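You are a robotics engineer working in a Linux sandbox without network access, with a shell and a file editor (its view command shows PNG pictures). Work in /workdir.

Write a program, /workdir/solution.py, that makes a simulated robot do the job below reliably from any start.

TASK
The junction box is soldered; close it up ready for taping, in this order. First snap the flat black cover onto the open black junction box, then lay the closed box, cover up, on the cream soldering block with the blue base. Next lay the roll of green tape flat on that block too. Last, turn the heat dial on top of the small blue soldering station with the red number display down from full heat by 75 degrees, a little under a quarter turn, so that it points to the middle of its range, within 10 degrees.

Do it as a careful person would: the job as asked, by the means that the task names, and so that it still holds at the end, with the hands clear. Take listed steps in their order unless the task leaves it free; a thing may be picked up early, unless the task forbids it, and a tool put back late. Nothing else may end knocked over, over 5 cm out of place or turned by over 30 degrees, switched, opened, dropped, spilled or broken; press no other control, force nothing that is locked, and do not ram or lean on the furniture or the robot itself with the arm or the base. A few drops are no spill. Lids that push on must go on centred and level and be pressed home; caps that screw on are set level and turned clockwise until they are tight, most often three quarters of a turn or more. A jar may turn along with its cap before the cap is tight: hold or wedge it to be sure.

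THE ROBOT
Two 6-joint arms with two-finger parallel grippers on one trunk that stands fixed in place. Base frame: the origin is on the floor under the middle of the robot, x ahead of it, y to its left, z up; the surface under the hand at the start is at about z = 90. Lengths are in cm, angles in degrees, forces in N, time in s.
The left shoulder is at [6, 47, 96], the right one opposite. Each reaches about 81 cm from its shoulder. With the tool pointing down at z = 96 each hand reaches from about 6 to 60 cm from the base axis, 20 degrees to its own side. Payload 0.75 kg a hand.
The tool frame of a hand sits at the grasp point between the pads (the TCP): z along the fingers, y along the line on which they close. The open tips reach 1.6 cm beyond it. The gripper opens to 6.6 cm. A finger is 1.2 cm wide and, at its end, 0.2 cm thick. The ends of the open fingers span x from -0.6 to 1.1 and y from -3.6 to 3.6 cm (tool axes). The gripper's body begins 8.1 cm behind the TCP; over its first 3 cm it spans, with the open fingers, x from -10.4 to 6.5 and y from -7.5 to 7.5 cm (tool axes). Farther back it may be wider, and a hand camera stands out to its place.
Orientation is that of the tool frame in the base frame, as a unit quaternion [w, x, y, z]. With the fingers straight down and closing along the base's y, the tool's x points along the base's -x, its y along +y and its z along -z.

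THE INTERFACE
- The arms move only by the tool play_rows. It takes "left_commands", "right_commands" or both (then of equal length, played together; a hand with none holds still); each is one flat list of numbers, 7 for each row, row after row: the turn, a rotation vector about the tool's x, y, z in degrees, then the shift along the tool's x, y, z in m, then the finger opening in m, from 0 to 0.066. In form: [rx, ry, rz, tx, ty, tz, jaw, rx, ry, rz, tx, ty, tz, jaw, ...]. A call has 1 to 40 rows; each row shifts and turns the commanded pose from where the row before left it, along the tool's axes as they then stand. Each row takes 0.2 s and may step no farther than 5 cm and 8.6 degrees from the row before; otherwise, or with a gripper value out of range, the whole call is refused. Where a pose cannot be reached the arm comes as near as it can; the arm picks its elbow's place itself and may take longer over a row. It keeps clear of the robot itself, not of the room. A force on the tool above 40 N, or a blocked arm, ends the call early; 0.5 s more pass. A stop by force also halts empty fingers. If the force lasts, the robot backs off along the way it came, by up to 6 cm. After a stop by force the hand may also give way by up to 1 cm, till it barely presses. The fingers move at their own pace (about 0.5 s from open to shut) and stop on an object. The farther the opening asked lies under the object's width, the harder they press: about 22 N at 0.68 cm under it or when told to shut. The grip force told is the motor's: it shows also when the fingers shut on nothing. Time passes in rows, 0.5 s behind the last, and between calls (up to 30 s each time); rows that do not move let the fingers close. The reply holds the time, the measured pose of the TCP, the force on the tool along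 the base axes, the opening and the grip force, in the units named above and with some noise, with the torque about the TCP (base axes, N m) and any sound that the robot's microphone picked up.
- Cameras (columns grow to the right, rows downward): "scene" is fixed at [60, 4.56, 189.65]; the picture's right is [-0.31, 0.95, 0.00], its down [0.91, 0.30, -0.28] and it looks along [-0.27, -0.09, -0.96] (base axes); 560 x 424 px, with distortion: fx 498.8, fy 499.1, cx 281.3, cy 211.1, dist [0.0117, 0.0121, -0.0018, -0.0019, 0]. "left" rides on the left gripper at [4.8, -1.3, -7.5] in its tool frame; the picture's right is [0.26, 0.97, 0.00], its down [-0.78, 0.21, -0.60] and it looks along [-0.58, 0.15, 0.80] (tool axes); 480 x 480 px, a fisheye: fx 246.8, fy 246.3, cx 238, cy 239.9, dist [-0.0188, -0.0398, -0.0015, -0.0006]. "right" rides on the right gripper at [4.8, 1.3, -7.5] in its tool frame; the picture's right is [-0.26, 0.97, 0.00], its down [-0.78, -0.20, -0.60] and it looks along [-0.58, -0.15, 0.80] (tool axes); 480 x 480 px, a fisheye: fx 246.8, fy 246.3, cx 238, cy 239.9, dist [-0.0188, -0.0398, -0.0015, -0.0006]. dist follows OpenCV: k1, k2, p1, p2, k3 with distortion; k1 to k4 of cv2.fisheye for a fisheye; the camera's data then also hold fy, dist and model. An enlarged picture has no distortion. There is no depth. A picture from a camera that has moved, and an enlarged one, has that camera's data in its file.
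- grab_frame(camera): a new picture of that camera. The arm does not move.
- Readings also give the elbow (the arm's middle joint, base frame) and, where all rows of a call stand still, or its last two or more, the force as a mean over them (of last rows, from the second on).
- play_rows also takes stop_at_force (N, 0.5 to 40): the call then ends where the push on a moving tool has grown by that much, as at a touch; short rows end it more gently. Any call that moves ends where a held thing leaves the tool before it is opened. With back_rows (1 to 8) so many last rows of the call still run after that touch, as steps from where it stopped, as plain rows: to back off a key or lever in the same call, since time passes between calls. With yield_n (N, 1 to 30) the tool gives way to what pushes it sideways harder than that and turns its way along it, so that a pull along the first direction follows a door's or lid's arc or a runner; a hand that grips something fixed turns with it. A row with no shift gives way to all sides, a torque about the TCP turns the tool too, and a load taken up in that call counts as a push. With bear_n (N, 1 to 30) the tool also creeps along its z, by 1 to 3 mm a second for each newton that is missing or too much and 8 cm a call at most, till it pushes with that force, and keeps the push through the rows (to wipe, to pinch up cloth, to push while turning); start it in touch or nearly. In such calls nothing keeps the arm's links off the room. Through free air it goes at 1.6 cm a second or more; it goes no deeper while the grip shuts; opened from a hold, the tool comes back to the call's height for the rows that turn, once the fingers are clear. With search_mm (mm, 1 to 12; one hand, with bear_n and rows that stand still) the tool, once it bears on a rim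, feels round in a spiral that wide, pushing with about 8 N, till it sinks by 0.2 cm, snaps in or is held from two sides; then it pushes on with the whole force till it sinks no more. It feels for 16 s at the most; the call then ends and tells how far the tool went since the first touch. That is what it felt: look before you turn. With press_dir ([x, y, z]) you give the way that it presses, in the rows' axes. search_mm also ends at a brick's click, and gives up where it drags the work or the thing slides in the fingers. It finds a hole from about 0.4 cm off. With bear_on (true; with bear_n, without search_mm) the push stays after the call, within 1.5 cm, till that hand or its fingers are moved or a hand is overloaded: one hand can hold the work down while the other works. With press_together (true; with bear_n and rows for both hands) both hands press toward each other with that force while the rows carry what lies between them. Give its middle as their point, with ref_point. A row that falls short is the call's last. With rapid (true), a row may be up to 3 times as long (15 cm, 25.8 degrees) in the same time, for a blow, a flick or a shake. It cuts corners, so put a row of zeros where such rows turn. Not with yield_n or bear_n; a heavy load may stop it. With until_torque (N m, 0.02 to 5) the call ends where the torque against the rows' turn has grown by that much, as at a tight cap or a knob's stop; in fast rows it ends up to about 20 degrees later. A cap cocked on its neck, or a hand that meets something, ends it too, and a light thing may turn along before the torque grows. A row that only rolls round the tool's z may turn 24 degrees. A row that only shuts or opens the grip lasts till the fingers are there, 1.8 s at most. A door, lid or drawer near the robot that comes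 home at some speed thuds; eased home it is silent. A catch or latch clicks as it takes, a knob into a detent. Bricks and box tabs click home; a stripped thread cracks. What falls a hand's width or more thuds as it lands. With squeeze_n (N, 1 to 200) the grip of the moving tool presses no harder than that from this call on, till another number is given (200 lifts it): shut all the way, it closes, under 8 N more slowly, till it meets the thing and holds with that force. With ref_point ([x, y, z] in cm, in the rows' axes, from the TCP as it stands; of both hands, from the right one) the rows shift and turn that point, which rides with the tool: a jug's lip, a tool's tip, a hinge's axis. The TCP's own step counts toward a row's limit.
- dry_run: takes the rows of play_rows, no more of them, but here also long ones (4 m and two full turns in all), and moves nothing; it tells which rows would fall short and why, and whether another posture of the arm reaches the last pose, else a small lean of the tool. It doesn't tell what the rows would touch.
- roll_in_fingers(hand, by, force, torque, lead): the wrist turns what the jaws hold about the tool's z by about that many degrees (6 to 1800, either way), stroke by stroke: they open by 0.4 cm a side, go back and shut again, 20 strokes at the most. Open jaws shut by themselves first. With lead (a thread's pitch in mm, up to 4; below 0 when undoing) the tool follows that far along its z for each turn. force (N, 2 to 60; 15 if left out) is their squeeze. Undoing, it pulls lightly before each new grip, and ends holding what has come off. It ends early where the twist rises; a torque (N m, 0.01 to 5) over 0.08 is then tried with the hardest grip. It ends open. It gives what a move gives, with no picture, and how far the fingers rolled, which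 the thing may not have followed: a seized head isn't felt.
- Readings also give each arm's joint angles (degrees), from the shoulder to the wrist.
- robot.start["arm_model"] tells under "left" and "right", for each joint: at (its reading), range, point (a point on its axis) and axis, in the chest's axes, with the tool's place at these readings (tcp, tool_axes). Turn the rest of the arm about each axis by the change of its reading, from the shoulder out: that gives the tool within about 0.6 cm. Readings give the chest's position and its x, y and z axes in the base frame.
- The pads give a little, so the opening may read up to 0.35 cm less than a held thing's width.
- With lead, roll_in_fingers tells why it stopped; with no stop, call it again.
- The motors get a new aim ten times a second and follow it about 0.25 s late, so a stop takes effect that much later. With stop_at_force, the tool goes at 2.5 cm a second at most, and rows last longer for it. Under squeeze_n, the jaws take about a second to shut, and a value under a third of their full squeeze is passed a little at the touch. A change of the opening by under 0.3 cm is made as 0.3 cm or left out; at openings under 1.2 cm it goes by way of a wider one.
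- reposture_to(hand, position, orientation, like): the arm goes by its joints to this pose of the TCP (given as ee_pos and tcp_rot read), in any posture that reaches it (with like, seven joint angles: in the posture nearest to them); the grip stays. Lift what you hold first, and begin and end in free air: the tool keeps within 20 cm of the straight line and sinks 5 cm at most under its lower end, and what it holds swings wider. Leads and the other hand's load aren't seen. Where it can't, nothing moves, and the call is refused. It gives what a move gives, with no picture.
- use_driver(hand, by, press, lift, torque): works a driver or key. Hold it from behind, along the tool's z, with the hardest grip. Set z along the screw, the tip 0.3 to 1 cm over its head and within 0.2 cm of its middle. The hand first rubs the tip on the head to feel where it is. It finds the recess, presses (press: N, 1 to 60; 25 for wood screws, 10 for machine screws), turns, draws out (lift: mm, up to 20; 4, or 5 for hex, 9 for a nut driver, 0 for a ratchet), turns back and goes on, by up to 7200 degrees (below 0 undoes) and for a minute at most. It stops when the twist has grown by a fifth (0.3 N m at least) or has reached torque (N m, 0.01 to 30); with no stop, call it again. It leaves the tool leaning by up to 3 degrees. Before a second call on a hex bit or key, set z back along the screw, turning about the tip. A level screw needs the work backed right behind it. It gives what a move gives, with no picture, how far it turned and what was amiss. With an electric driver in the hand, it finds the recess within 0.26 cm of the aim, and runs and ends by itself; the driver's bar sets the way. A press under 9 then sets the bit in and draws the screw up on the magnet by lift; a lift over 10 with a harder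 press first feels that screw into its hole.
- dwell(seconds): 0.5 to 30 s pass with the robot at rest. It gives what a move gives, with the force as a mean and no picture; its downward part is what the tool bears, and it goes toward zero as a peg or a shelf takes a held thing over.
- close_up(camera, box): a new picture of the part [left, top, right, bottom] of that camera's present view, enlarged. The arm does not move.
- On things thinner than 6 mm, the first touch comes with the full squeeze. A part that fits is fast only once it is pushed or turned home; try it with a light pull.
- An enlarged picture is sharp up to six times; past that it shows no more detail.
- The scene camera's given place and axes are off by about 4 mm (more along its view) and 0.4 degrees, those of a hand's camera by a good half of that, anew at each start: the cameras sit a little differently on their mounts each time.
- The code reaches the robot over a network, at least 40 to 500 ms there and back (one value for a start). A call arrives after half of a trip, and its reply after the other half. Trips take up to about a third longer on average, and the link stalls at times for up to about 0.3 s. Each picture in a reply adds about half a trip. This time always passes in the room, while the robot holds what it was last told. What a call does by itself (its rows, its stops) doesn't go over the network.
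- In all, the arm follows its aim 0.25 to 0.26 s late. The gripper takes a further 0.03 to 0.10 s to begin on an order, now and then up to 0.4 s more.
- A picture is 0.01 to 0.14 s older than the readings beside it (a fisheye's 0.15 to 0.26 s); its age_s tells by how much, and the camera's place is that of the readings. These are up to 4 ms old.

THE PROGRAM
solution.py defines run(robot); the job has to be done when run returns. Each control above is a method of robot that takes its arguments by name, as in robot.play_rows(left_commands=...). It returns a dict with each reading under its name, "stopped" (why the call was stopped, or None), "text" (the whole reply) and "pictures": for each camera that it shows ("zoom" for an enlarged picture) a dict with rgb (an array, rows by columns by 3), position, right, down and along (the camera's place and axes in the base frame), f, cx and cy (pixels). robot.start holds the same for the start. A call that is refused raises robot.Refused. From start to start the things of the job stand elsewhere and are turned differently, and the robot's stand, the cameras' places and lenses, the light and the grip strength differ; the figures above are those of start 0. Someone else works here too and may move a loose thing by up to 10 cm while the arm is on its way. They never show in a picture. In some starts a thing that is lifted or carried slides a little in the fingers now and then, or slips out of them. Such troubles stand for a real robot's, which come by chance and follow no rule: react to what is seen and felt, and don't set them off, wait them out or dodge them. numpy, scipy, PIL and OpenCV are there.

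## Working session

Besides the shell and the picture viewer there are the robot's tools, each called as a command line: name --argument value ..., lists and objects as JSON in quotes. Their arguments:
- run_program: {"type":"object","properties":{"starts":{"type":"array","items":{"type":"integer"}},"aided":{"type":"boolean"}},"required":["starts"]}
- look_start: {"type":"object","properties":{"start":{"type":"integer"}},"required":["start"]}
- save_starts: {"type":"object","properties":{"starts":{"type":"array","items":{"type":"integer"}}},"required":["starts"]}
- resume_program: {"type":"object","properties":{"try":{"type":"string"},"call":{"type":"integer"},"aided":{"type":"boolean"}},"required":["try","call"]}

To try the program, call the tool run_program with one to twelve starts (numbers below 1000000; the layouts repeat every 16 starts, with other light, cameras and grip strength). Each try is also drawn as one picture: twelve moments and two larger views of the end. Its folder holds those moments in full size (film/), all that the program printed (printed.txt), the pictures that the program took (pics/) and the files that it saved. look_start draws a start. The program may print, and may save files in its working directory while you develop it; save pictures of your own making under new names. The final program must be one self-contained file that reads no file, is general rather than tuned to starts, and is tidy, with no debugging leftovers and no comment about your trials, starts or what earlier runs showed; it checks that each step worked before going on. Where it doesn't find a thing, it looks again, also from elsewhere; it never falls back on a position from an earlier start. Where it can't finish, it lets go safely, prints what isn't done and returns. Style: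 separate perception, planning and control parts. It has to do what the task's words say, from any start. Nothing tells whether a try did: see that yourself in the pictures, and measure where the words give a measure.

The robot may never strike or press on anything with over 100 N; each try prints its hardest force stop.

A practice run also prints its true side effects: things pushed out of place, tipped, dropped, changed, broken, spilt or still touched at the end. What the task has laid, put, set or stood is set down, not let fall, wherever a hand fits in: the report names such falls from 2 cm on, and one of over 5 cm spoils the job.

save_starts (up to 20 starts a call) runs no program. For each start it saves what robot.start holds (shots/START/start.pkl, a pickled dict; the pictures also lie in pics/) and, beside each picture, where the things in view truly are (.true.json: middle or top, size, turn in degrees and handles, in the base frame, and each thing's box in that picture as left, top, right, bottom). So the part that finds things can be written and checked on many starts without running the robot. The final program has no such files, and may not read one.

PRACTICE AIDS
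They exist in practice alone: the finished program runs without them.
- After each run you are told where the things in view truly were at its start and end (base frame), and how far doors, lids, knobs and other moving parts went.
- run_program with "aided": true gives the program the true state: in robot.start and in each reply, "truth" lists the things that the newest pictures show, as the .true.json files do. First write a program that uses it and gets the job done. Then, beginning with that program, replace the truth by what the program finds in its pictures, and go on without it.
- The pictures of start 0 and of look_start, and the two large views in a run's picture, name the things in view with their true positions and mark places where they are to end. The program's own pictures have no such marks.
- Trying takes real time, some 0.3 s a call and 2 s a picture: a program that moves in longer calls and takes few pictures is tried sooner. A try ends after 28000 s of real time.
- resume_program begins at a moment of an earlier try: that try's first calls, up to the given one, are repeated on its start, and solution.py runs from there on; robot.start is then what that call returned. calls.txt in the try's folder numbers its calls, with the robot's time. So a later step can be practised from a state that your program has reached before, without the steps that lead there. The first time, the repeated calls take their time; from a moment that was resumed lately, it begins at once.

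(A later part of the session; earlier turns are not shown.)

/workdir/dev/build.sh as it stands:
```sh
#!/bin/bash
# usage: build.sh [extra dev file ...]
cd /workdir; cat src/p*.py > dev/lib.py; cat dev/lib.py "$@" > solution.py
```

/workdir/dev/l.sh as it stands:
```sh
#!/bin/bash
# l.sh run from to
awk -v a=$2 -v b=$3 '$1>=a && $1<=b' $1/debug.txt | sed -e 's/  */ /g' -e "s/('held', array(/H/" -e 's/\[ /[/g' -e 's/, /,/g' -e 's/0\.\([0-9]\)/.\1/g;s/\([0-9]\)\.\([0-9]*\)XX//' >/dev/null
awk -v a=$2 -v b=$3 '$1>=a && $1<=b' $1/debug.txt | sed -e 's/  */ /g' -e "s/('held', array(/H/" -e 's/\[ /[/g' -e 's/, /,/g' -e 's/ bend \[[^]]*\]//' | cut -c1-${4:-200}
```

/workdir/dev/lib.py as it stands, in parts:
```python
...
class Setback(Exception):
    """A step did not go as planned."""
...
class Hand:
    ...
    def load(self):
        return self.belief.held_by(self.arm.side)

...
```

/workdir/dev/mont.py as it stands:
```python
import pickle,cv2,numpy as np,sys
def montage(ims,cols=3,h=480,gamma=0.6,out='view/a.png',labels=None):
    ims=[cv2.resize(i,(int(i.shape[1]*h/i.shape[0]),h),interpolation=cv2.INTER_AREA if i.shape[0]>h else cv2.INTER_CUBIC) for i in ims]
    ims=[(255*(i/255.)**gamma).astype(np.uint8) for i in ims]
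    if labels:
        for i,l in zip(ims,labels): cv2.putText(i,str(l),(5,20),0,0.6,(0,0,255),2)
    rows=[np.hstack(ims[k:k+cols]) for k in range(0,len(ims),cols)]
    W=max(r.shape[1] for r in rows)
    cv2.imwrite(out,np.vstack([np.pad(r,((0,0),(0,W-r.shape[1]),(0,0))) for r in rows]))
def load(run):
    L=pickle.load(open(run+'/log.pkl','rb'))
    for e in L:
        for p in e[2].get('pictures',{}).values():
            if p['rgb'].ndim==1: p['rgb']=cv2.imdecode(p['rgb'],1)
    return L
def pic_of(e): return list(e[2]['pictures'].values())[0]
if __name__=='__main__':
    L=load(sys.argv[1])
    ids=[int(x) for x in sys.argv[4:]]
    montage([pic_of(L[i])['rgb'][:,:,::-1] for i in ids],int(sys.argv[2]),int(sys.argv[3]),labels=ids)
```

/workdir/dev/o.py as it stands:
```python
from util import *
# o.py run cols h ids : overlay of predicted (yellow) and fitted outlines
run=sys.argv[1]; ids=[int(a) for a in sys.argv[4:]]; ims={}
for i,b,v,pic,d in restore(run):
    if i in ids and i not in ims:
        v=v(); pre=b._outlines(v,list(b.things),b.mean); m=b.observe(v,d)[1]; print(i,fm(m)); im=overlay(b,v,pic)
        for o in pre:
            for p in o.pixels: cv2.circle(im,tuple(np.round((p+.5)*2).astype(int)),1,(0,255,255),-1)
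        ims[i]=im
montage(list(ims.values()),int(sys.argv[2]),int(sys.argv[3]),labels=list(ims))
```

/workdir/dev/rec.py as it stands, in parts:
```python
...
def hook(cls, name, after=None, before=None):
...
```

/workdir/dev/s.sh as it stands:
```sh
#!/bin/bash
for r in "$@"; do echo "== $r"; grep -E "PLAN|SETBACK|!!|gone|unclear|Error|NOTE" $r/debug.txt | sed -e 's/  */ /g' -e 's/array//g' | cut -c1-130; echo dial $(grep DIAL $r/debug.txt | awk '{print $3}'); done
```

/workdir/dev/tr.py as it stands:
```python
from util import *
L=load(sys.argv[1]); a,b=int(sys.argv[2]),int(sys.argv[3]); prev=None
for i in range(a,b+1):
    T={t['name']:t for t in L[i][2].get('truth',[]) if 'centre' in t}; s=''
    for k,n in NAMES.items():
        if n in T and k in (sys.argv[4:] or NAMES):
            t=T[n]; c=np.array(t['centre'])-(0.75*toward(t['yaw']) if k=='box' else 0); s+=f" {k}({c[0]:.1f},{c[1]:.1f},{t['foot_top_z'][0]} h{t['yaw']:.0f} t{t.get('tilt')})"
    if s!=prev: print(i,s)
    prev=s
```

run_program --starts '[554,234,506,522,74,229,233]' --aided true

```text
start 554: the program ran to its end; ended at 286 s after 159 calls; force stops 0; side effects: none; picture: runs/038_start554/film.png
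truly, at the start (base frame, cm): middle junction box middle [35.9, -7.8, 90.8], turned 20.0 degrees; soldering block top [59.0, 9.0, 92.0], turned -92.0 degrees; insulating tape middle [42.6, 24.4, 90.9], turned 81.0 degrees; soldering heat dial middle [73.0, -20.0, 98.5], turned to 75.0 degrees (shut -75.0, open 75.0); flux dish middle [37.0, 15.0, 91.4], turned -90.0 degrees; soldering iron cord middle [45.1, -22.2, 90.8]; soldering iron middle [53.8, -13.3, 95.0], turned -90.0 degrees; middle junction box lid middle [37.0, -1.0, 90.3], turned -90.0 degrees; soldering iron stand middle [55.8, -13.5, 93.6], turned -90.0 degrees; soldering tip cleaner middle [59.5, -6.5, 92.1], turned -90.0 degrees; soldering block middle [59.0, 9.0, 91.0], turned -92.0 degrees; grey bench drawer middle [45.2, 10.0, 73.9], slid to 0.0 (shut 0.0, open 36.0); test button middle [65.5, 32.5, 105.6], slid to -0.0 (shut 0.0, open 0.5)
truly, at the end (base frame, cm): middle junction box middle [58.0, 5.5, 92.8], turned 134.0 degrees; soldering block top [59.0, 9.0, 92.0], turned -92.0 degrees; insulating tape middle [58.0, 13.9, 92.9], turned 60.0 degrees; soldering heat dial middle [73.0, -20.0, 98.5], turned to 0.8 degrees (shut -75.0, open 75.0); flux dish middle [37.0, 15.0, 91.4], turned -90.0 degrees; soldering iron cord middle [45.1, -22.2, 90.8]
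truly, parts that move: soldering heat dial turns from -75 (shut) to 75 (open) degrees: 75 at the start, 0.7 to 75 on the way, 0.8 at the end; grey bench drawer slides from 0 (shut) to 360 (open) mm: 0 at the start, 0 to 0 on the way, 0 at the end; test button slides from 0 (shut) to 5 (open) mm: -0 at the start, -0 to -0 on the way, -0 at the end; cell tester power switch turns from 8 (shut) to -8 (open) degrees: 8 at the start, 8 to 8 on the way, 8 at the end; cell tester drawer slides from 0 (shut) to 165 (open) mm: 0 at the start, 0 to 0 on the way, 0 at the end; cell tester probe bars slides from 0 (shut) to 16 (open) mm: -0 at the start, -0 to -0 on the way, -0 at the end; air valve lever turns from 0 (shut) to 90 (open) degrees: 90 at the start, 90 to 90 on the way, 90 at the end

start 234: the program ran to its end; ended at 215 s after 134 calls; force stops 0; side effects: none; picture: runs/038_start234/film.png
truly, at the start (base frame, cm): middle junction box middle [35.9, -7.8, 90.8], turned 20.0 degrees; soldering block top [59.0, 9.0, 92.0], turned -92.0 degrees; insulating tape middle [42.6, 24.4, 90.9], turned 81.0 degrees; soldering heat dial middle [73.0, -20.0, 98.5], turned to 75.0 degrees (shut -75.0, open 75.0); soldering iron cord middle [45.1, -22.2, 90.8]; soldering iron middle [53.8, -13.3, 95.0], turned -90.0 degrees; flux dish middle [37.0, 15.0, 91.4], turned -90.0 degrees; middle junction box lid middle [37.0, -1.0, 90.3], turned -90.0 degrees; soldering iron stand middle [55.8, -13.5, 93.6], turned -90.0 degrees; soldering tip cleaner middle [59.5, -6.5, 92.1], turned -90.0 degrees; soldering block middle [59.0, 9.0, 91.0], turned -92.0 degrees; grey bench drawer middle [45.2, 10.0, 73.9], slid to 0.0 (shut 0.0, open 36.0)
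truly, at the end (base frame, cm): middle junction box middle [58.3, 3.3, 92.8], turned 28.0 degrees; soldering block top [59.0, 9.0, 92.0], turned -92.0 degrees; insulating tape middle [57.8, 13.9, 92.9], turned 60.0 degrees; soldering heat dial middle [73.0, -20.0, 98.5], turned to -0.1 degrees (shut -75.0, open 75.0); soldering iron cord middle [45.1, -22.2, 90.8]; flux dish middle [37.0, 15.0, 91.4], turned -90.0 degrees
truly, parts that move: soldering heat dial turns from -75 (shut) to 75 (open) degrees: 75 at the start, -0.1 to 75 on the way, -0.1 at the end; grey bench drawer slides from 0 (shut) to 360 (open) mm: 0 at the start, 0 to 0 on the way, 0 at the end; test button slides from 0 (shut) to 5 (open) mm: -0 at the start, -0 to -0 on the way, -0 at the end; cell tester power switch turns from 8 (shut) to -8 (open) degrees: 8 at the start, 8 to 8 on the way, 8 at the end; cell tester drawer slides from 0 (shut) to 165 (open) mm: 0 at the start, 0 to 0 on the way, 0 at the end; cell tester probe bars slides from 0 (shut) to 16 (open) mm: -0 at the start, -0 to -0 on the way, -0 at the end; start button slides from 0 (shut) to 5 (open) mm: -0 at the start, -0 to -0 on the way, -0 at the end; air valve lever turns from 0 (shut) to 90 (open) degrees: 90 at the start, 90 to 90 on the way, 90 at the end

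start 506: the program ran to its end; ended at 228 s after 130 calls; force stops 0; side effects: none; picture: runs/038_start506/film.png
truly, at the start (base frame, cm): middle junction box middle [35.9, -7.8, 90.8], turned 20.0 degrees; soldering block top [59.0, 9.0, 92.0], turned -92.0 degrees; insulating tape middle [42.6, 24.4, 90.9], turned 81.0 degrees; soldering heat dial middle [73.0, -20.0, 98.5], turned to 75.0 degrees (shut -75.0, open 75.0); flux dish middle [37.0, 15.0, 91.4], turned -90.0 degrees; middle junction box lid middle [37.0, -1.0, 90.3], turned -90.0 degrees; soldering iron cord middle [45.1, -22.2, 90.8]; soldering iron middle [53.8, -13.3, 95.0], turned -90.0 degrees; soldering iron stand middle [55.8, -13.5, 93.6], turned -90.0 degrees; soldering tip cleaner middle [59.5, -6.5, 92.1], turned -90.0 degrees; soldering block middle [59.0, 9.0, 91.0], turned -92.0 degrees; grey bench drawer middle [45.2, 10.0, 73.9], slid to 0.0 (shut 0.0, open 36.0); test button middle [65.5, 32.5, 105.6], slid to -0.0 (shut 0.0, open 0.5)
truly, at the end (base frame, cm): middle junction box middle [58.3, 4.5, 92.8], turned 42.0 degrees; soldering block top [59.0, 9.0, 92.0], turned -92.0 degrees; insulating tape middle [58.1, 14.2, 92.9], turned 103.0 degrees; soldering heat dial middle [73.0, -20.0, 98.5], turned to 1.2 degrees (shut -75.0, open 75.0); flux dish middle [37.0, 15.0, 91.4], turned -90.0 degrees; soldering iron cord middle [45.1, -22.2, 90.8]
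truly, parts that move: soldering heat dial turns from -75 (shut) to 75 (open) degrees: 75 at the start, 0.4 to 75 on the way, 1.2 at the end; grey bench drawer slides from 0 (shut) to 360 (open) mm: 0 at the start, 0 to 0 on the way, 0 at the end; test button slides from 0 (shut) to 5 (open) mm: -0 at the start, -0 to -0 on the way, -0 at the end; cell tester power switch turns from 8 (shut) to -8 (open) degrees: 8 at the start, 8 to 8 on the way, 8 at the end; cell tester drawer slides from 0 (shut) to 165 (open) mm: 0 at the start, 0 to 0 on the way, 0 at the end; cell tester probe bars slides from 0 (shut) to 16 (open) mm: -0 at the start, -0 to -0 on the way, -0 at the end; air valve lever turns from 0 (shut) to 90 (open) degrees: 90 at the start, 90 to 90 on the way, 90 at the end

start 522: the program ran to its end; ended at 312 s after 213 calls; force stops 0; side effects: none; picture: runs/038_start522/film.png
truly, at the start (base frame, cm): middle junction box middle [35.9, -7.8, 90.8], turned 20.0 degrees; soldering block top [59.0, 9.0, 92.0], turned -92.0 degrees; insulating tape middle [42.6, 24.4, 90.9], turned 81.0 degrees; soldering heat dial middle [73.0, -20.0, 98.5], turned to 75.0 degrees (shut -75.0, open 75.0); flux dish middle [37.0, 15.0, 91.4], turned -90.0 degrees; middle junction box lid middle [37.0, -1.0, 90.3], turned -90.0 degrees; soldering iron cord middle [45.1, -22.2, 90.8]; soldering iron middle [53.8, -13.3, 95.0], turned -90.0 degrees; soldering iron stand middle [55.8, -13.5, 93.6], turned -90.0 degrees; soldering block middle [59.0, 9.0, 91.0], turned -92.0 degrees; soldering tip cleaner middle [59.5, -6.5, 92.1], turned -90.0 degrees; grey bench drawer middle [45.2, 10.0, 73.9], slid to 0.0 (shut 0.0, open 36.0); test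 button middle [65.5, 32.5, 105.6], slid to -0.0 (shut 0.0, open 0.5)
truly, at the end (base frame, cm): middle junction box middle [58.0, 6.6, 92.8], turned 147.0 degrees; soldering block top [59.0, 9.0, 92.0], turned -92.0 degrees; insulating tape middle [58.5, 14.0, 92.9], turned 91.0 degrees; soldering heat dial middle [73.0, -20.0, 98.5], turned to 1.2 degrees (shut -75.0, open 75.0); soldering iron cord middle [45.1, -22.2, 90.8]; flux dish middle [37.0, 15.0, 91.4], turned -90.0 degrees
truly, parts that move: soldering heat dial turns from -75 (shut) to 75 (open) degrees: 75 at the start, 0.4 to 75 on the way, 1.2 at the end; grey bench drawer slides from 0 (shut) to 360 (open) mm: 0 at the start, 0 to 0 on the way, 0 at the end; test button slides from 0 (shut) to 5 (open) mm: -0 at the start, -0 to -0 on the way, -0 at the end; cell tester drawer slides from 0 (shut) to 165 (open) mm: 0 at the start, 0 to 0 on the way, 0 at the end; cell tester probe bars slides from 0 (shut) to 16 (open) mm: -0 at the start, -0 to -0 on the way, -0 at the end; stop button slides from 0 (shut) to 5 (open) mm: -0 at the start, -0 to -0 on the way, -0 at the end; air valve lever turns from 0 (shut) to 90 (open) degrees: 90 at the start, 90 to 90 on the way, 90 at the end
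Setback: the right arm stopped: stopped in row 6 (right hand): the held thing left the tool; the commanded pose is now the measured one
Setback: the right arm stopped: stopped in row 6 (right hand): the held thing left the tool; the commanded pose is now the measured one

start 74: the program ran to its end; ended at 195 s after 130 calls; force stops 0; side effects: none; picture: runs/038_start74/film.png
truly, at the start (base frame, cm): middle junction box middle [35.9, -7.9, 90.8], turned 20.0 degrees; soldering block top [59.0, 9.0, 92.0], turned -92.0 degrees; insulating tape middle [42.6, 24.4, 90.9], turned 81.0 degrees; soldering heat dial middle [73.0, -20.0, 98.5], turned to 75.0 degrees (shut -75.0, open 75.0); flux dish middle [37.0, 15.0, 91.4], turned -90.0 degrees; middle junction box lid middle [37.0, -1.0, 90.3], turned -90.0 degrees; soldering iron middle [53.7, -13.3, 95.0], turned -90.0 degrees; soldering iron cord middle [45.1, -22.2, 90.8]; soldering iron stand middle [55.7, -13.5, 93.6], turned -90.0 degrees; soldering tip cleaner middle [59.5, -6.5, 92.1], turned -90.0 degrees; soldering block middle [59.0, 9.0, 91.0], turned -92.0 degrees; grey bench drawer middle [45.2, 10.0, 73.9], slid to 0.0 (shut 0.0, open 36.0); test button middle [65.5, 32.5, 105.6], slid to -0.0 (shut 0.0, open 0.5)
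truly, at the end (base frame, cm): middle junction box middle [58.6, 3.4, 92.8], turned 28.0 degrees; soldering block top [59.0, 9.0, 92.0], turned -92.0 degrees; insulating tape middle [58.2, 14.0, 92.9], turned 97.0 degrees; soldering heat dial middle [73.0, -20.0, 98.5], turned to 0.5 degrees (shut -75.0, open 75.0); flux dish middle [37.0, 15.0, 91.4], turned -90.0 degrees; soldering iron cord middle [45.1, -22.2, 90.8]
truly, parts that move: soldering heat dial turns from -75 (shut) to 75 (open) degrees: 75 at the start, 0.5 to 75 on the way, 0.5 at the end; grey bench drawer slides from 0 (shut) to 360 (open) mm: 0 at the start, 0 to 0 on the way, 0 at the end; test button slides from 0 (shut) to 5 (open) mm: -0 at the start, -0 to -0 on the way, -0 at the end; cell tester power switch turns from 8 (shut) to -8 (open) degrees: 8 at the start, 8 to 8 on the way, 8 at the end; cell tester drawer slides from 0 (shut) to 165 (open) mm: 0 at the start, 0 to 0 on the way, 0 at the end; air valve lever turns from 0 (shut) to 90 (open) degrees: 90 at the start, 90 to 90 on the way, 90 at the end

start 229: the program ran to its end; ended at 207 s after 144 calls; force stops 0; side effects: none; picture: runs/038_start229/film.png
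truly, at the start (base frame, cm): middle junction box middle [43.6, 2.9, 90.8], turned -67.0 degrees; soldering block top [59.0, 14.0, 92.0], turned -92.0 degrees; insulating tape middle [45.5, 12.8, 90.9], turned 97.0 degrees; soldering heat dial middle [73.0, -15.0, 98.5], turned to 75.0 degrees (shut -75.0, open 75.0); middle junction box lid middle [37.0, 4.0, 90.3], turned -90.0 degrees; flux dish middle [37.0, 20.0, 91.4], turned -90.0 degrees; soldering iron cord middle [45.1, -17.2, 90.8]; soldering iron middle [53.8, -8.3, 95.0], turned -90.0 degrees; soldering iron stand middle [55.8, -8.5, 93.6], turned -90.0 degrees; soldering block middle [59.0, 14.0, 91.0], turned -92.0 degrees; soldering tip cleaner middle [59.5, -1.5, 92.1], turned -90.0 degrees; grey bench drawer middle [45.2, 15.0, 73.9], slid to 0.0 (shut 0.0, open 36.0)
truly, at the end (base frame, cm): middle junction box middle [59.2, 9.3, 92.8], turned -47.0 degrees; soldering block top [59.0, 14.0, 92.0], turned -92.0 degrees; insulating tape middle [58.3, 18.0, 92.9], turned 148.0 degrees; soldering heat dial middle [73.0, -15.0, 98.5], turned to 0.6 degrees (shut -75.0, open 75.0); flux dish middle [37.0, 20.0, 91.4], turned -90.0 degrees; soldering iron cord middle [45.1, -17.2, 90.8]
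truly, parts that move: soldering heat dial turns from -75 (shut) to 75 (open) degrees: 75 at the start, 0.4 to 75 on the way, 0.6 at the end; grey bench drawer slides from 0 (shut) to 360 (open) mm: 0 at the start, 0 to 0 on the way, 0 at the end; test button slides from 0 (shut) to 5 (open) mm: -0 at the start, -0 to -0 on the way, -0 at the end; cell tester power switch turns from 8 (shut) to -8 (open) degrees: 8 at the start, 8 to 8 on the way, 8 at the end; cell tester drawer slides from 0 (shut) to 165 (open) mm: 0 at the start, 0 to 0 on the way, 0 at the end; air valve lever turns from 0 (shut) to 90 (open) degrees: 90 at the start, 90 to 90 on the way, 90 at the end
Setback: the tape is not where it was

start 233: the program ran to its end; ended at 268 s after 168 calls; force stops 0; side effects: none; picture: runs/038_start233/film.png
truly, at the start (base frame, cm): middle junction box middle [38.8, 2.9, 90.8], turned -92.0 degrees; soldering block top [54.0, 14.0, 92.0], turned -92.0 degrees; insulating tape middle [41.4, 12.8, 90.9], turned -95.0 degrees; soldering heat dial middle [68.0, -15.0, 98.5], turned to 75.0 degrees (shut -75.0, open 75.0); flux dish middle [32.0, 20.0, 91.4], turned -90.0 degrees; soldering iron cord middle [40.1, -17.2, 90.8]; middle junction box lid middle [32.0, 4.0, 90.3], turned -90.0 degrees; soldering iron middle [48.7, -8.3, 95.0], turned -90.0 degrees; soldering iron stand middle [50.7, -8.5, 93.6], turned -90.0 degrees; soldering block middle [54.0, 14.0, 91.0], turned -92.0 degrees; soldering tip cleaner middle [54.5, -1.5, 92.1], turned -90.0 degrees; test button middle [60.5, 37.5, 105.6], slid to -0.0 (shut 0.0, open 0.5); grey bench drawer middle [40.2, 15.0, 73.9], slid to 0.0 (shut 0.0, open 36.0); cell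 tester power switch middle [60.5, 43.5, 105.7], turned to 8.0 degrees (shut 8.0, open -8.0)
truly, at the end (base frame, cm): middle junction box middle [54.1, 9.2, 92.8], turned -47.0 degrees; soldering block top [54.0, 14.0, 92.0], turned -92.0 degrees; insulating tape middle [53.2, 19.1, 92.9], turned -70.0 degrees; soldering heat dial middle [68.0, -15.0, 98.5], turned to 0.2 degrees (shut -75.0, open 75.0); flux dish middle [32.0, 20.0, 91.4], turned -90.0 degrees; soldering iron cord middle [40.1, -17.2, 90.8]; cell tester power switch middle [60.5, 43.5, 105.7], turned to 8.0 degrees (shut 8.0, open -8.0); test button middle [60.5, 37.5, 105.6], slid to -0.0 (shut 0.0, open 0.5)
truly, parts that move: soldering heat dial turns from -75 (shut) to 75 (open) degrees: 75 at the start, 0.2 to 75 on the way, 0.2 at the end; test button slides from 0 (shut) to 5 (open) mm: -0 at the start, -0 to -0 on the way, -0 at the end; grey bench drawer slides from 0 (shut) to 360 (open) mm: 0 at the start, 0 to 0 on the way, 0 at the end; cell tester power switch turns from 8 (shut) to -8 (open) degrees: 8 at the start, 8 to 8 on the way, 8 at the end; cell tester drawer slides from 0 (shut) to 165 (open) mm: 0 at the start, 0 to 0 on the way, 0 at the end; air valve lever turns from 0 (shut) to 90 (open) degrees: 90 at the start, 90 to 90 on the way, 90 at the end
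```

```bash
cd /workdir && bash dev/s.sh runs/038_start{554,522,229,233}; for r in runs/038_*; do echo $r $(grep -E "see (left|right) \['cover'" $r/debug.txt | tail -2 | grep -oE "\[.cover[^]]*\]| box:[0-9/]+"); done
```

```text
== runs/038_start554
14 PLAN cover cost 7.1 right lean 10 x 0 open 5.2 to (35.18,-7.17,91.37 h20 t0)
39 !! snap None
50 PLAN closed box cost 9.2 right lean 0 x 0 open 5.2 to (37.71,-5.35,90.00 h80 t0)
75 PLAN closed box cost 2.1 left lean 40 x 0 open 5.2 to (58.20,5.01,92.00 h133 t0)
100 PLAN tape cost 1.8 left lean 26 x -1 open 3.6 to (57.79,13.80,91.99 h-17 t0)
130 PLAN dial right 40 64
146 !! click None
dial -75.1 -75.0 -66.6 -40.7 -23.3 -11.7 -0.9 -0.7
== runs/038_start522
14 PLAN cover cost 0.5 right lean 18 x 0 open 5.2 to (35.22,-7.70,91.37 h20 t0)
32 !! snap None
43 PLAN closed box cost 8.4 right lean 47 x -1 open 5.2 to (57.68,2.96,91.99 h28 t0)
54 !! None stopped in row 6 (right hand): the held thing left the tool; the commanded pose is now the measured one
54 SETBACK the right arm stopped: stopped in row 6 (right hand): the held thing left the tool; the commanded pose is now the measu
63 verify box unclear 0.49 (79.24,-18.61,100.31 h84 t0)
64 verify box unclear 0.39 (79.01,-20.63,100.31 h90 t0)
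65 verify box unclear 0.52 (34.75,-8.75,90.00 h24 t0)
66 verify box unclear 0.48 (57.75,-8.75,90.00 h0 t0)
67 verify box unclear 0.24 (54.25,-9.00,90.00 h180 t0)
71 PLAN closed box cost 10.4 right lean 47 x -1 open 5.2 to (57.68,2.96,91.99 h28 t0)
81 !! None stopped in row 6 (right hand): the held thing left the tool; the commanded pose is now the measured one
81 SETBACK the right arm stopped: stopped in row 6 (right hand): the held thing left the tool; the commanded pose is now the measu
90 verify box unclear 0.45 (79.24,-18.61,100.31 h84 t0)
91 verify box unclear 0.50 (79.01,-20.63,100.31 h90 t0)
92 verify box unclear 0.57 (34.50,-8.75,90.00 h18 t0)
93 verify box unclear 0.49 (57.75,-8.75,90.00 h0 t0)
94 verify box unclear 0.47 (78.75,24.00,90.00 h84 t0)
98 PLAN closed box cost 8.8 right lean 10 x 0 open 5.2 to (34.69,-5.25,90.00 h80 t0)
123 PLAN closed box cost 2.2 left lean 40 x 0 open 5.2 to (58.73,5.91,91.99 h148 t0)
153 PLAN tape cost 2.1 left lean 26 x -2 open 3.6 to (58.13,13.79,91.99 h13 t0)
182 PLAN dial right 40 64
200 !! click None
dial -75.0 -75.1 -74.2 -48.4 -26.6 -10.5 -0.5 -1.2
== runs/038_start229
14 PLAN cover cost 0.4 left lean 18 x 0 open 5.2 to (43.42,4.22,91.37 h113 t0)
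37 !! snap None
48 PLAN closed box cost 2.4 left lean 33 x -1 open 5.2 to (59.13,9.86,92.00 h-47 t0)
73 PLAN tape cost 1.6 left lean 26 x 1 open 3.6 to (59.53,18.82,92.00 h13 t0)
77 SETBACK the tape is not where it was
85 verify tape gone -0.01 (45.81,12.64,90.00 h-1 t0)
87 PLAN tape cost 1.6 left lean 26 x 2 open 3.6 to (58.51,17.86,92.00 h43 t0)
116 PLAN dial right 35 64
131 !! click None
dial -75.2 -75.3 -71.8 -43.1 -20.9 -9.4 -0.2 -0.2
== runs/038_start233
14 PLAN cover cost 0.4 left lean 10 x 0 open 5.2 to (38.40,3.96,91.37 h88 t0)
68 !! snap None
79 PLAN closed box cost 1.0 left lean 26 x 0 open 5.2 to (53.71,10.05,92.00 h-47 t0)
105 PLAN tape cost 0.7 left lean 10 x 1 open 3.6 to (53.20,19.10,92.01 h13 t0)
138 PLAN dial right 40 56
155 !! click None
dial -75.1 -75.1 -73.4 -43.1 -26.6 -13.1 -0.1 -0.7
runs/038_start229 ['cover', 'box'] box:19/0/1 ['cover', 'box'] box:21/0/0
runs/038_start233 ['cover', 'box'] box:15/0/2 ['cover'] box:14/0/0
runs/038_start234 ['cover', 'box'] box:14/0/0 ['cover', 'box'] box:15/0/0
runs/038_start506 ['cover', 'box'] box:21/0/0 ['cover', 'box'] box:20/0/0
runs/038_start522 ['cover', 'box'] box:18/0/0 ['cover', 'box'] box:17/0/1
runs/038_start554 ['cover', 'box'] box:27/0/0 ['cover', 'box'] box:14/0/0
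runs/038_start74 ['cover', 'box'] box:21/0/0 ['cover', 'box'] box:19/0/0
```

View /workdir/runs/038_start554/film.png

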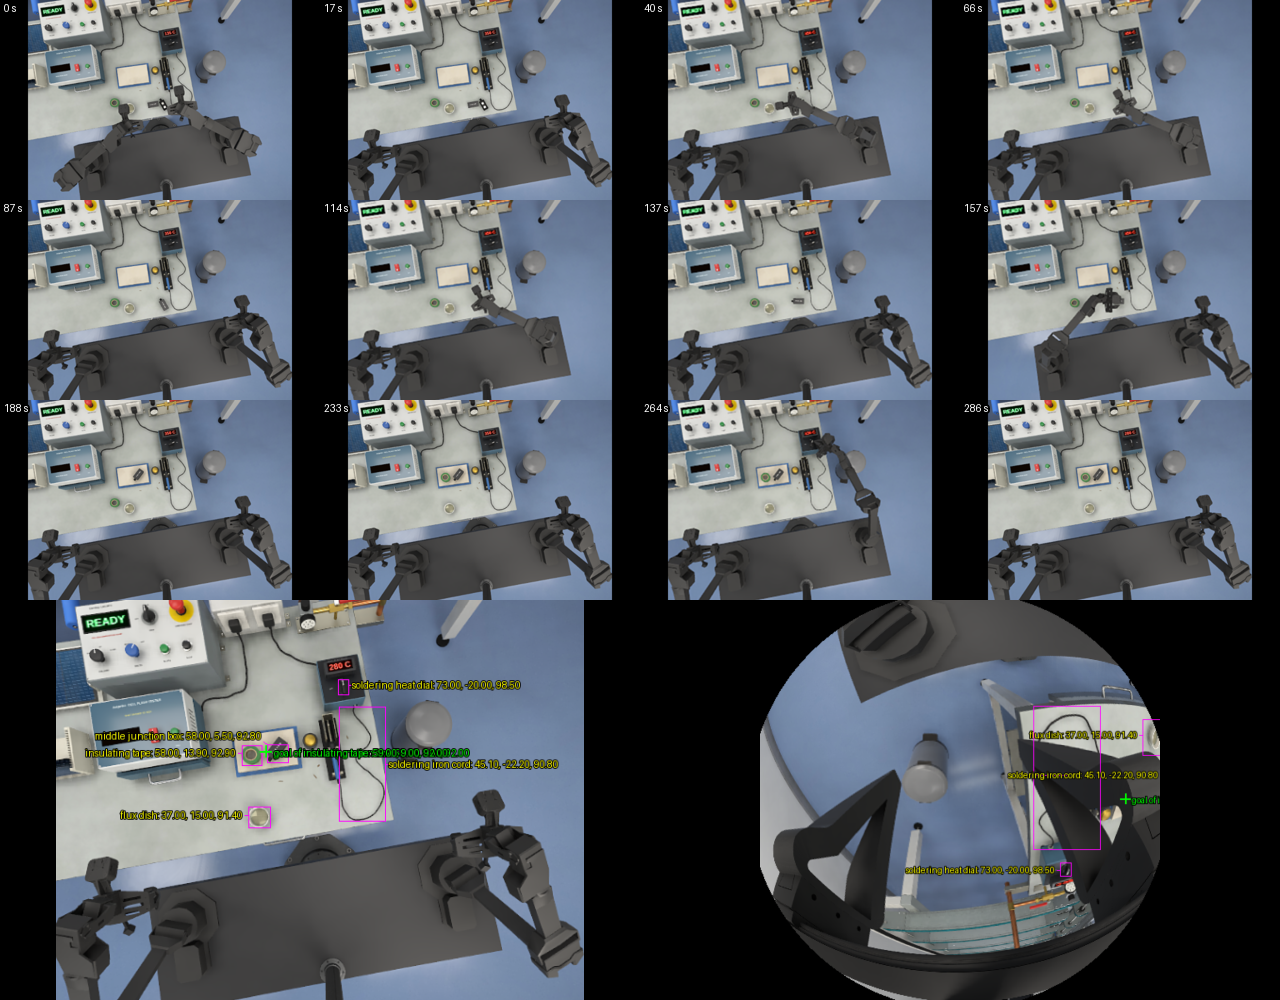

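```bash
cd /workdir && bash dev/l.sh runs/038_start233 24 70 190; echo; bash dev/l.sh runs/038_start522 48 55 190; bash dev/l.sh runs/038_start522 76 82 190; python3 dev/tr.py runs/038_start233 26 70 box cover | head -50
```

```text
24 see left ['cover'] leftF:27/0/0 block:22/0/0 tape:18/1/0 box:36/1/8 cover:79/0/0 chi 4 [-0. 0.02 -0. 0.1 0.11 0.05] H[0. ,-0.05,0.02,0.45,-0.03,0.41]))
24 way [31.57 3.54 95.12] [33.57 3.44 95.12] [36.23 3.31 95.12] [38.23 3.21 95.12] [38.23 3.21 95.12]
25 mv l [38.23 3.21 95.12] err [-0.12 0.04 -0.01] F [-16.0,19.1,-5.3] 3.8
26 see left ['cover','box'] leftF:30/0/0 block:33/0/0 tape:29/4/0 box:14/0/0 cover:62/0/0 chi 12 [0.15 0.34 0.03 -0.01 -0.23 0.39] H[-0. ,-0.05,0.02,0.57,-0.04,0.45]))
27 mv l [38.48 3.12 94.23] err [0.08 0.08 -0.24] F [2.6,-2.0,6.8] 3.8
28 see left ['cover'] leftF:30/0/0 block:33/0/0 tape:30/3/0 box:14/0/0 cover:56/0/0 chi 1 [0.02 0.02 -0. 0.03 -0.1 0.01] H[0. ,-0.05,0.02,0.59,-0.05,0.42]))
29 mv l [38.51 3.12 94.02] err [-0.07 0.03 -0.09] F [-3.2,5.3,1.0] 3.8
30 mv l [38.51 3.12 94.02] err [0.12 0.05 0.11] F [-15.7,19.5,-4.6] 3.8
31 mv l [38.51 3.12 94.02] err [-0.11 0.02 -0.23] F [17.2,-21.4,2.4] 3.8
32 mv l [38.51 3.12 94.02] err [-0. 0.09 -0.21] F [-14.3,17.4,-4.5] 3.8
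33 mv l [38.51 3.12 94.02] err [-0.06 0.04 -0.13] F [-12.0,14.0,-4.5] 3.8
34 mv l [38.51 3.12 94.02] err [0.05 0.06 0.01] F [3.3,-4.3,-5.9] 3.8
35 mv l [38.51 3.12 93.12] err [0.07 -0.12 0.5 ] F [0.0,-0.2,8.0] 3.8
36 mv l [38.51 3.12 92.82] err [0.11 -0.25 0.75] F [11.9,-14.6,14.7] 3.8
37 press 12 [38.58 2.91 93.59] [-6.3,8.3,2.5]
38 press 18 [38.56 2.99 93.56] [5.8,-7.6,15.3]
39 press 24 [38.54 3.03 93.54] [9.1,-10.1,20.7]
40 press 30 [38.52 3.07 93.54] [-2.6,2.9,20.5]
41 press 0 [38.64 2.9 93.8 ] [-11.1,13.1,-5.2]
42 mv l [38.64 2.9 95. ] err [0.21 -0.09 0.14] F [0.8,0.2,-6.4] 3.8
43 see left ['cover','box'] leftF:29/0/1 block:44/0/0 tape:24/5/0 box:16/0/1 cover:46/0/0 chi 44 [0.05 0.03 -0.02 0.15 0.06 0. ] H[-0.01,-0.06,0. ,0.72,-0.1 ,0.11]))
44 mv l [38.6 2.97 94.24] err [0.12 -0.2 0.24] F [2.3,-3.3,5.2] 3.8
45 mv l [38.6 2.97 94.24] err [0.04 0.1 -0.33] F [16.7,-22.3,1.8] 3.8
46 mv l [38.6 2.97 94.24] err [0.02 0.02 0.14] F [-2.8,4.5,-8.6] 3.8
47 see left ['cover','box'] leftF:30/0/0 block:33/0/0 station:1/1/0 tape:24/5/0 box:16/0/0 cover:62/0/0 chi 8 [-0.04 -0.01 0.01 -0.08 -0.04 0.07] H[0. ,-0.05,0.03,0.66,-0.52,0.38]))
48 mv l [38.63 2.93 94.02] err [0.02 0.1 -0.01] F [4.1,-6.6,5.5] 3.8
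49 mv l [38.63 2.93 94.02] err [-0.07 0.04 -0.02] F [-14.2,18.9,-4.4] 3.8
50 mv l [38.63 2.93 94.02] err [-0.01 -0.06 0.14] F [-16.6,18.5,-4.7] 3.8
51 mv l [38.63 2.93 93.12] err [0.17 -0.33 0.51] F [0.9,0.6,6.2] 3.8
52 mv l [38.63 2.93 92.82] err [0.19 -0.41 0.84] F [12.7,-14.0,16.4] 3.8
53 press 12 [38.81 2.52 93.66] [12.8,-13.8,13.5]
54 press 18 [38.7 2.61 93.61] [-0.5,-0.1,12.4]
55 press 24 [38.68 2.66 93.6 ] [13.2,-15.6,23.1]
56 press 30 [38.61 2.76 93.58] [-0.5,0.0,22.9]
57 press 0 [38.65 2.63 93.63] [-0.3,0.8,1.0]
58 mv l [38.65 2.63 94.83] err [-0.11 0.11 -0.2 ] F [10.4,-11.5,-0.6] 3.8
59 see left ['cover','box'] leftF:29/0/1 block:32/0/0 station:2/0/0 tape:22/4/0 box:15/0/2 cover:60/0/0 chi 10 [0.03 0.01 -0.01 0.04 -0. -0.01] H[-0. ,-0.05,0.03,0.7 ,-0.62,0.37]))
60 mv l [38.6 2.82 94.22] err [-0.02 0.13 0.06] F [-14.7,17.8,-3.5] 3.8
61 see left ['cover'] leftF:30/0/0 block:32/0/0 station:2/0/0 tape:24/5/0 box:14/0/0 cover:63/0/0 chi 1 [0.02 0. 0. 0.01 -0.05 0.01] H[0. ,-0.05,0.03,0.72,-0.61,0.4 ]))
62 mv l [38.59 2.82 94.02] err [-0.03 0.09 0.04] F [-12.2,14.6,-2.0] 3.8
63 mv l [38.59 2.82 94.02] err [0.25 -0.29 -0.01] F [-0.9,0.4,2.5] 3.8
64 mv l [38.59 2.82 94.02] err [-0.01 0.01 -0.13] F [13.9,-18.1,-1.4] 3.8
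65 mv l [38.59 2.82 93.12] err [0.05 -0.1 0.33] F [8.3,-9.3,10.7] 3.8
66 press 12 [38.61 2.79 93.39] [-4.3,5.7,3.5]
67 press 18 [38.52 2.91 93.38] [-11.1,13.1,5.6]
68 !! snap None
68 press 24 [38.54 2.91 93.3 ] [12.2,-13.6,22.8]
69 press 0 [38.64 2.76 93.57] [-9.8,13.0,-6.0]
70 grip 5.25 5.29

48 mv r [33.53 -8.66 94.35] err [-0.1 0.13 0. ] F [1.3,3.4,7.0] 5.18
49 mv r [33.53 -8.66 94.35] err [-0.16 0.12 0.03] F [5.3,11.8,-4.8] 5.18
50 mv r [33.53 -8.66 94.35] err [-0.01 0.08 0.06] F [-3.7,-5.2,2.3] 5.18
51 mv r [33.53 -8.66 92.47] err [-0.05 0.05 0.01] F [0.7,2.7,6.0] 5.18
52 see right [] rightF:38/0/1 block:10/0/0 station:0/5/2 closed box:53/7/3 chi 1 [-0.02 0.02 0.01 0. -0.11 -0.01] 
53 grip 0.0 3.77
54 !! None stopped in row 6 (right hand): the held thing left the tool; the commanded pose is now the measured one
54 SETBACK the right arm stopped: stopped in row 6 (right hand): the held thing left the tool; the commanded pose is now the measured one
55 grip 0.0 0.0
76 mv r [33.38 -8.77 94.35] err [-0.05 0.01 -0.14] F [-0.8,2.3,5.6] 5.11
77 mv r [33.38 -8.77 92.47] err [0.12 0. -0.08] F [-0.3,-1.9,5.1] 5.11
78 see right [] rightF:38/0/1 block:10/0/0 station:0/6/2 closed box:55/6/5 chi 1 [-0.03 -0. 0.03 0.02 0.03 -0.03] 
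79 mv r [33.37 -8.78 92.37] err [0.03 0. -0.03] F [6.4,15.3,-3.9] 5.11
80 grip 0.0 3.77
81 !! None stopped in row 6 (right hand): the held thing left the tool; the commanded pose is now the measured one
81 SETBACK the right arm stopped: stopped in row 6 (right hand): the held thing left the tool; the commanded pose is now the measured one
82 grip 0.0 0.0
26  box(38.8,3.6,90.0 h-92 t0) cover(38.8,3.9,93.1 h-92 t0)
27  box(38.8,3.6,90.0 h-92 t0) cover(38.9,3.7,92.0 h-92 t1)
29  box(38.8,3.6,90.0 h-92 t0) cover(38.8,3.7,92.0 h-92 t1)
30  box(38.8,3.6,90.0 h-92 t0) cover(39.0,3.7,92.1 h-91 t1)
31  box(38.8,3.6,90.0 h-92 t0) cover(38.7,3.6,91.8 h-92 t1)
32  box(38.8,3.6,90.0 h-92 t0) cover(38.8,3.7,91.8 h-92 t1)
33  box(38.8,3.6,90.0 h-92 t0) cover(38.8,3.7,91.9 h-92 t0)
34  box(38.8,3.6,90.0 h-92 t0) cover(38.9,3.7,92.1 h-92 t1)
35  box(38.9,3.5,90.0 h-96 t0) cover(38.9,3.5,91.7 h-92 t1)
36  box(39.0,3.3,90.0 h-96 t0) cover(38.9,3.3,91.6 h-91 t1)
37  box(39.0,3.3,90.0 h-96 t0) cover(38.9,3.4,91.6 h-91 t1)
38  box(38.9,3.4,90.0 h-96 t0) cover(38.9,3.5,91.6 h-91 t1)
39  box(38.9,3.4,90.0 h-96 t0) cover(38.8,3.5,91.6 h-92 t1)
40  box(38.9,3.5,90.0 h-96 t0) cover(38.8,3.6,91.6 h-92 t1)
41  box(38.9,3.4,90.0 h-96 t0) cover(39.0,3.4,91.9 h-91 t1)
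42  box(38.9,3.4,90.0 h-96 t0) cover(39.2,3.3,93.2 h-91 t1)
44  box(38.9,3.4,90.0 h-96 t0) cover(39.0,3.2,92.5 h-93 t1)
45  box(38.9,3.4,90.0 h-96 t0) cover(39.0,3.5,91.9 h-93 t1)
46  box(38.9,3.4,90.0 h-96 t0) cover(38.9,3.4,92.4 h-93 t1)
48  box(38.9,3.4,90.0 h-96 t0) cover(39.0,3.5,92.1 h-95 t1)
49  box(38.9,3.4,90.0 h-96 t0) cover(38.9,3.4,92.1 h-95 t1)
50  box(38.9,3.4,90.0 h-96 t0) cover(39.0,3.3,92.2 h-95 t1)
51  box(39.0,3.3,90.0 h-95 t0) cover(39.1,3.0,91.6 h-95 t2)
52  box(39.0,3.2,90.0 h-95 t0) cover(39.2,3.0,91.6 h-95 t2)
53  box(39.0,3.2,90.0 h-95 t0) cover(39.2,2.9,91.6 h-95 t2)
54  box(38.9,3.3,90.0 h-95 t0) cover(39.0,3.1,91.6 h-95 t2)
56  box(38.8,3.4,90.0 h-95 t0) cover(38.9,3.2,91.6 h-95 t1)
57  box(38.9,3.3,90.0 h-95 t0) cover(39.0,3.1,91.6 h-95 t2)
58  box(38.9,3.3,90.0 h-95 t0) cover(38.9,3.2,92.6 h-95 t2)
60  box(38.9,3.3,90.0 h-95 t0) cover(38.9,3.4,92.3 h-95 t1)
62  box(38.9,3.3,90.0 h-95 t0) cover(38.9,3.3,92.1 h-95 t1)
63  box(38.9,3.3,90.0 h-95 t0) cover(39.2,3.0,92.0 h-95 t2)
64  box(38.9,3.3,90.0 h-95 t0) cover(38.9,3.3,92.0 h-95 t1)
65  box(39.0,3.2,90.0 h-95 t0) cover(39.0,3.2,91.5 h-95 t1)
66  box(39.0,3.2,90.0 h-95 t0) cover(38.9,3.2,91.4 h-95 t1)
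67  box(38.9,3.3,90.0 h-95 t0) cover(38.8,3.4,91.4 h-95 t1)
68  box(38.9,3.3,90.0 h-95 t0) cover(38.8,3.4,91.4 h-95 t0)
69  box(39.0,3.1,90.2 h-95 t1) cover(39.0,3.2,91.6 h-95 t1)
70  box(38.9,3.2,90.0 h-96 t0) cover(38.8,3.3,91.4 h-95 t0)
```

```bash
cd /workdir && python3 dev/tr.py runs/038_start522 50 57 box cover; python3 dev/tr.py runs/038_start522 78 84 box cover; for r in runs/0{29,30,37,38}_*; do [ -f $r/debug.txt ] && n=$(grep -c "press 30" $r/debug.txt) && echo $r $n; done; echo; for r in runs/0{29,30,37,38}_*; do [ -f $r/debug.txt ] && grep -E "PLAN|!! .*left the tool" $r/debug.txt | grep -B1 "left the tool" | cut -c1-70 | sed "s#^#$r #"; done; python3 - <<'EOF'
import sys; sys.path.insert(0,'/workdir/dev')
from util import *
for s in (522,234,74):
    L=pickle.load(open(f'runs/038_start{s}/log.pkl','rb'))
    print(s,[(i,e[2]['right_finger_gap'],e[2]['right_grasp_force']) for i,e in enumerate(L[:85]) if e[2].get('right_grasp_force',0)>5 and i>44][:6])
EOF
python3 dev/o.py runs/038_start522 2 640 52 78
```

```text
50  box(35.2,-8.0,90.0 h20 t0) cover(35.2,-8.0,91.4 h-160 t0)
53  box(35.2,-8.0,90.0 h20 t0) cover(35.2,-7.9,91.4 h-160 t0)
54  box(35.0,-8.1,90.0 h20 t0) cover(35.0,-8.1,91.4 h-160 t0)
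78  box(35.0,-8.1,90.0 h20 t0) cover(35.0,-8.1,91.4 h-160 t0)
80  box(35.0,-8.2,90.0 h20 t0) cover(35.0,-8.1,91.4 h-160 t0)
81  box(34.9,-8.2,90.0 h20 t0) cover(34.8,-8.1,91.4 h-160 t0)
runs/030_start235 1
runs/038_start233 2

runs/037_start74 46 PLAN closed box cost 8.1 right lean 47 x -1 open 5.2 to (57.81,4.11
runs/037_start74 57 !! None stopped in row 6 (right hand): the held thing left the tool
runs/037_start75 41 PLAN closed box cost 2.7 left lean 40 x 0 open 5.2 to (58.61,6.03,9
runs/037_start75 56 !! None stopped in row 16 (left hand): the held thing left the tool
runs/038_start522 43 PLAN closed box cost 8.4 right lean 47 x -1 open 5.2 to (57.68,2.96
runs/038_start522 54 !! None stopped in row 6 (right hand): the held thing left the tool
runs/038_start522 71 PLAN closed box cost 10.4 right lean 47 x -1 open 5.2 to (57.68,2.9
runs/038_start522 81 !! None stopped in row 6 (right hand): the held thing left the tool
522 [(53, 3.77, 25.8), (54, 0.0, 20.6), (55, 0.0, 20.6), (80, 3.77, 25.7), (81, 0.0, 20.5), (82, 0.0, 20.4)]
234 [(55, 3.76, 32.8), (56, 3.76, 32.9), (58, 3.76, 32.5), (60, 3.76, 32.9), (61, 3.76, 32.6), (62, 3.76, 33.1)]
74 [(52, 3.78, 32.6), (53, 3.78, 33.4), (55, 3.78, 33.1), (57, 3.78, 33.2), (58, 3.78, 32.9), (59, 3.78, 33.0)]
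52 rightF:38/0 block:9/1 station:0/5 closed box:53/7
78 rightF:38/0 block:10/0 station:0/6 closed box:55/6
```

View /workdir/view/a.png

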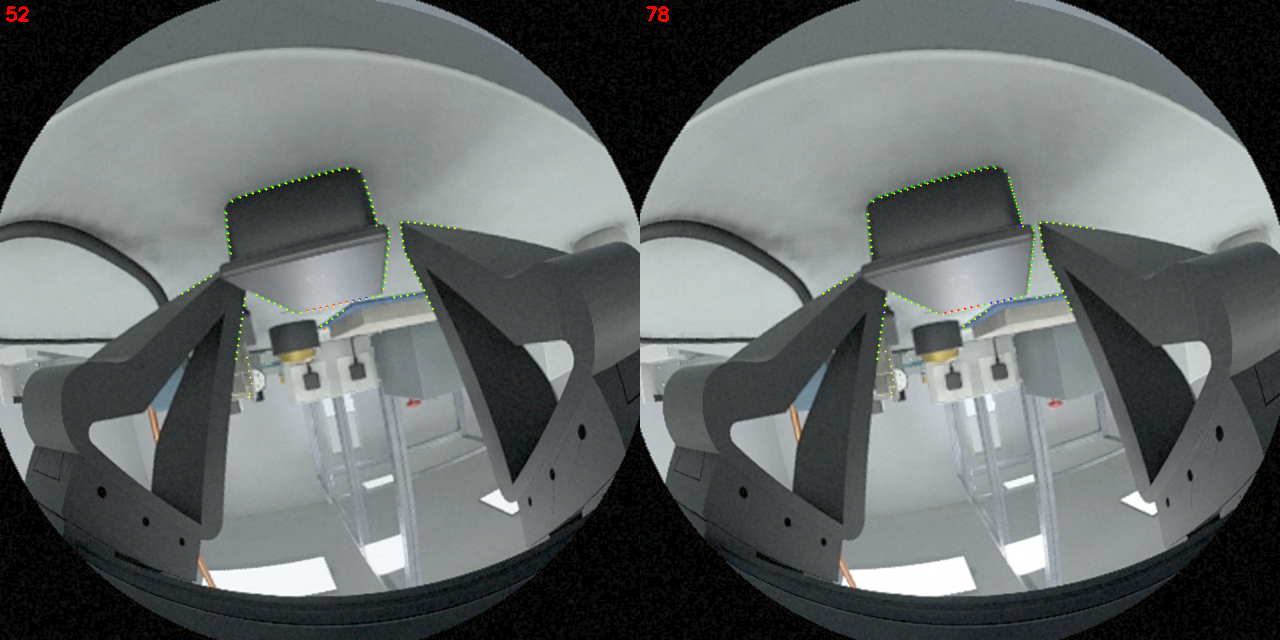

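```bash
cd /workdir && cat > dev/inj2.py <<'EOF'
_done = set()
def _force(tag):
    if tag not in _done:
        _done.add(tag); raise Setback("forced " + tag)
hook(Hand, 'press_home', before=lambda h, s: _force('cover'))
hook(Hand, 'take', after=lambda r, c, h, n, g: n != 'cover' and _force(n))
EOF
bash dev/build.sh dev/rec.py dev/inj2.py
```

```text
(no output)
```

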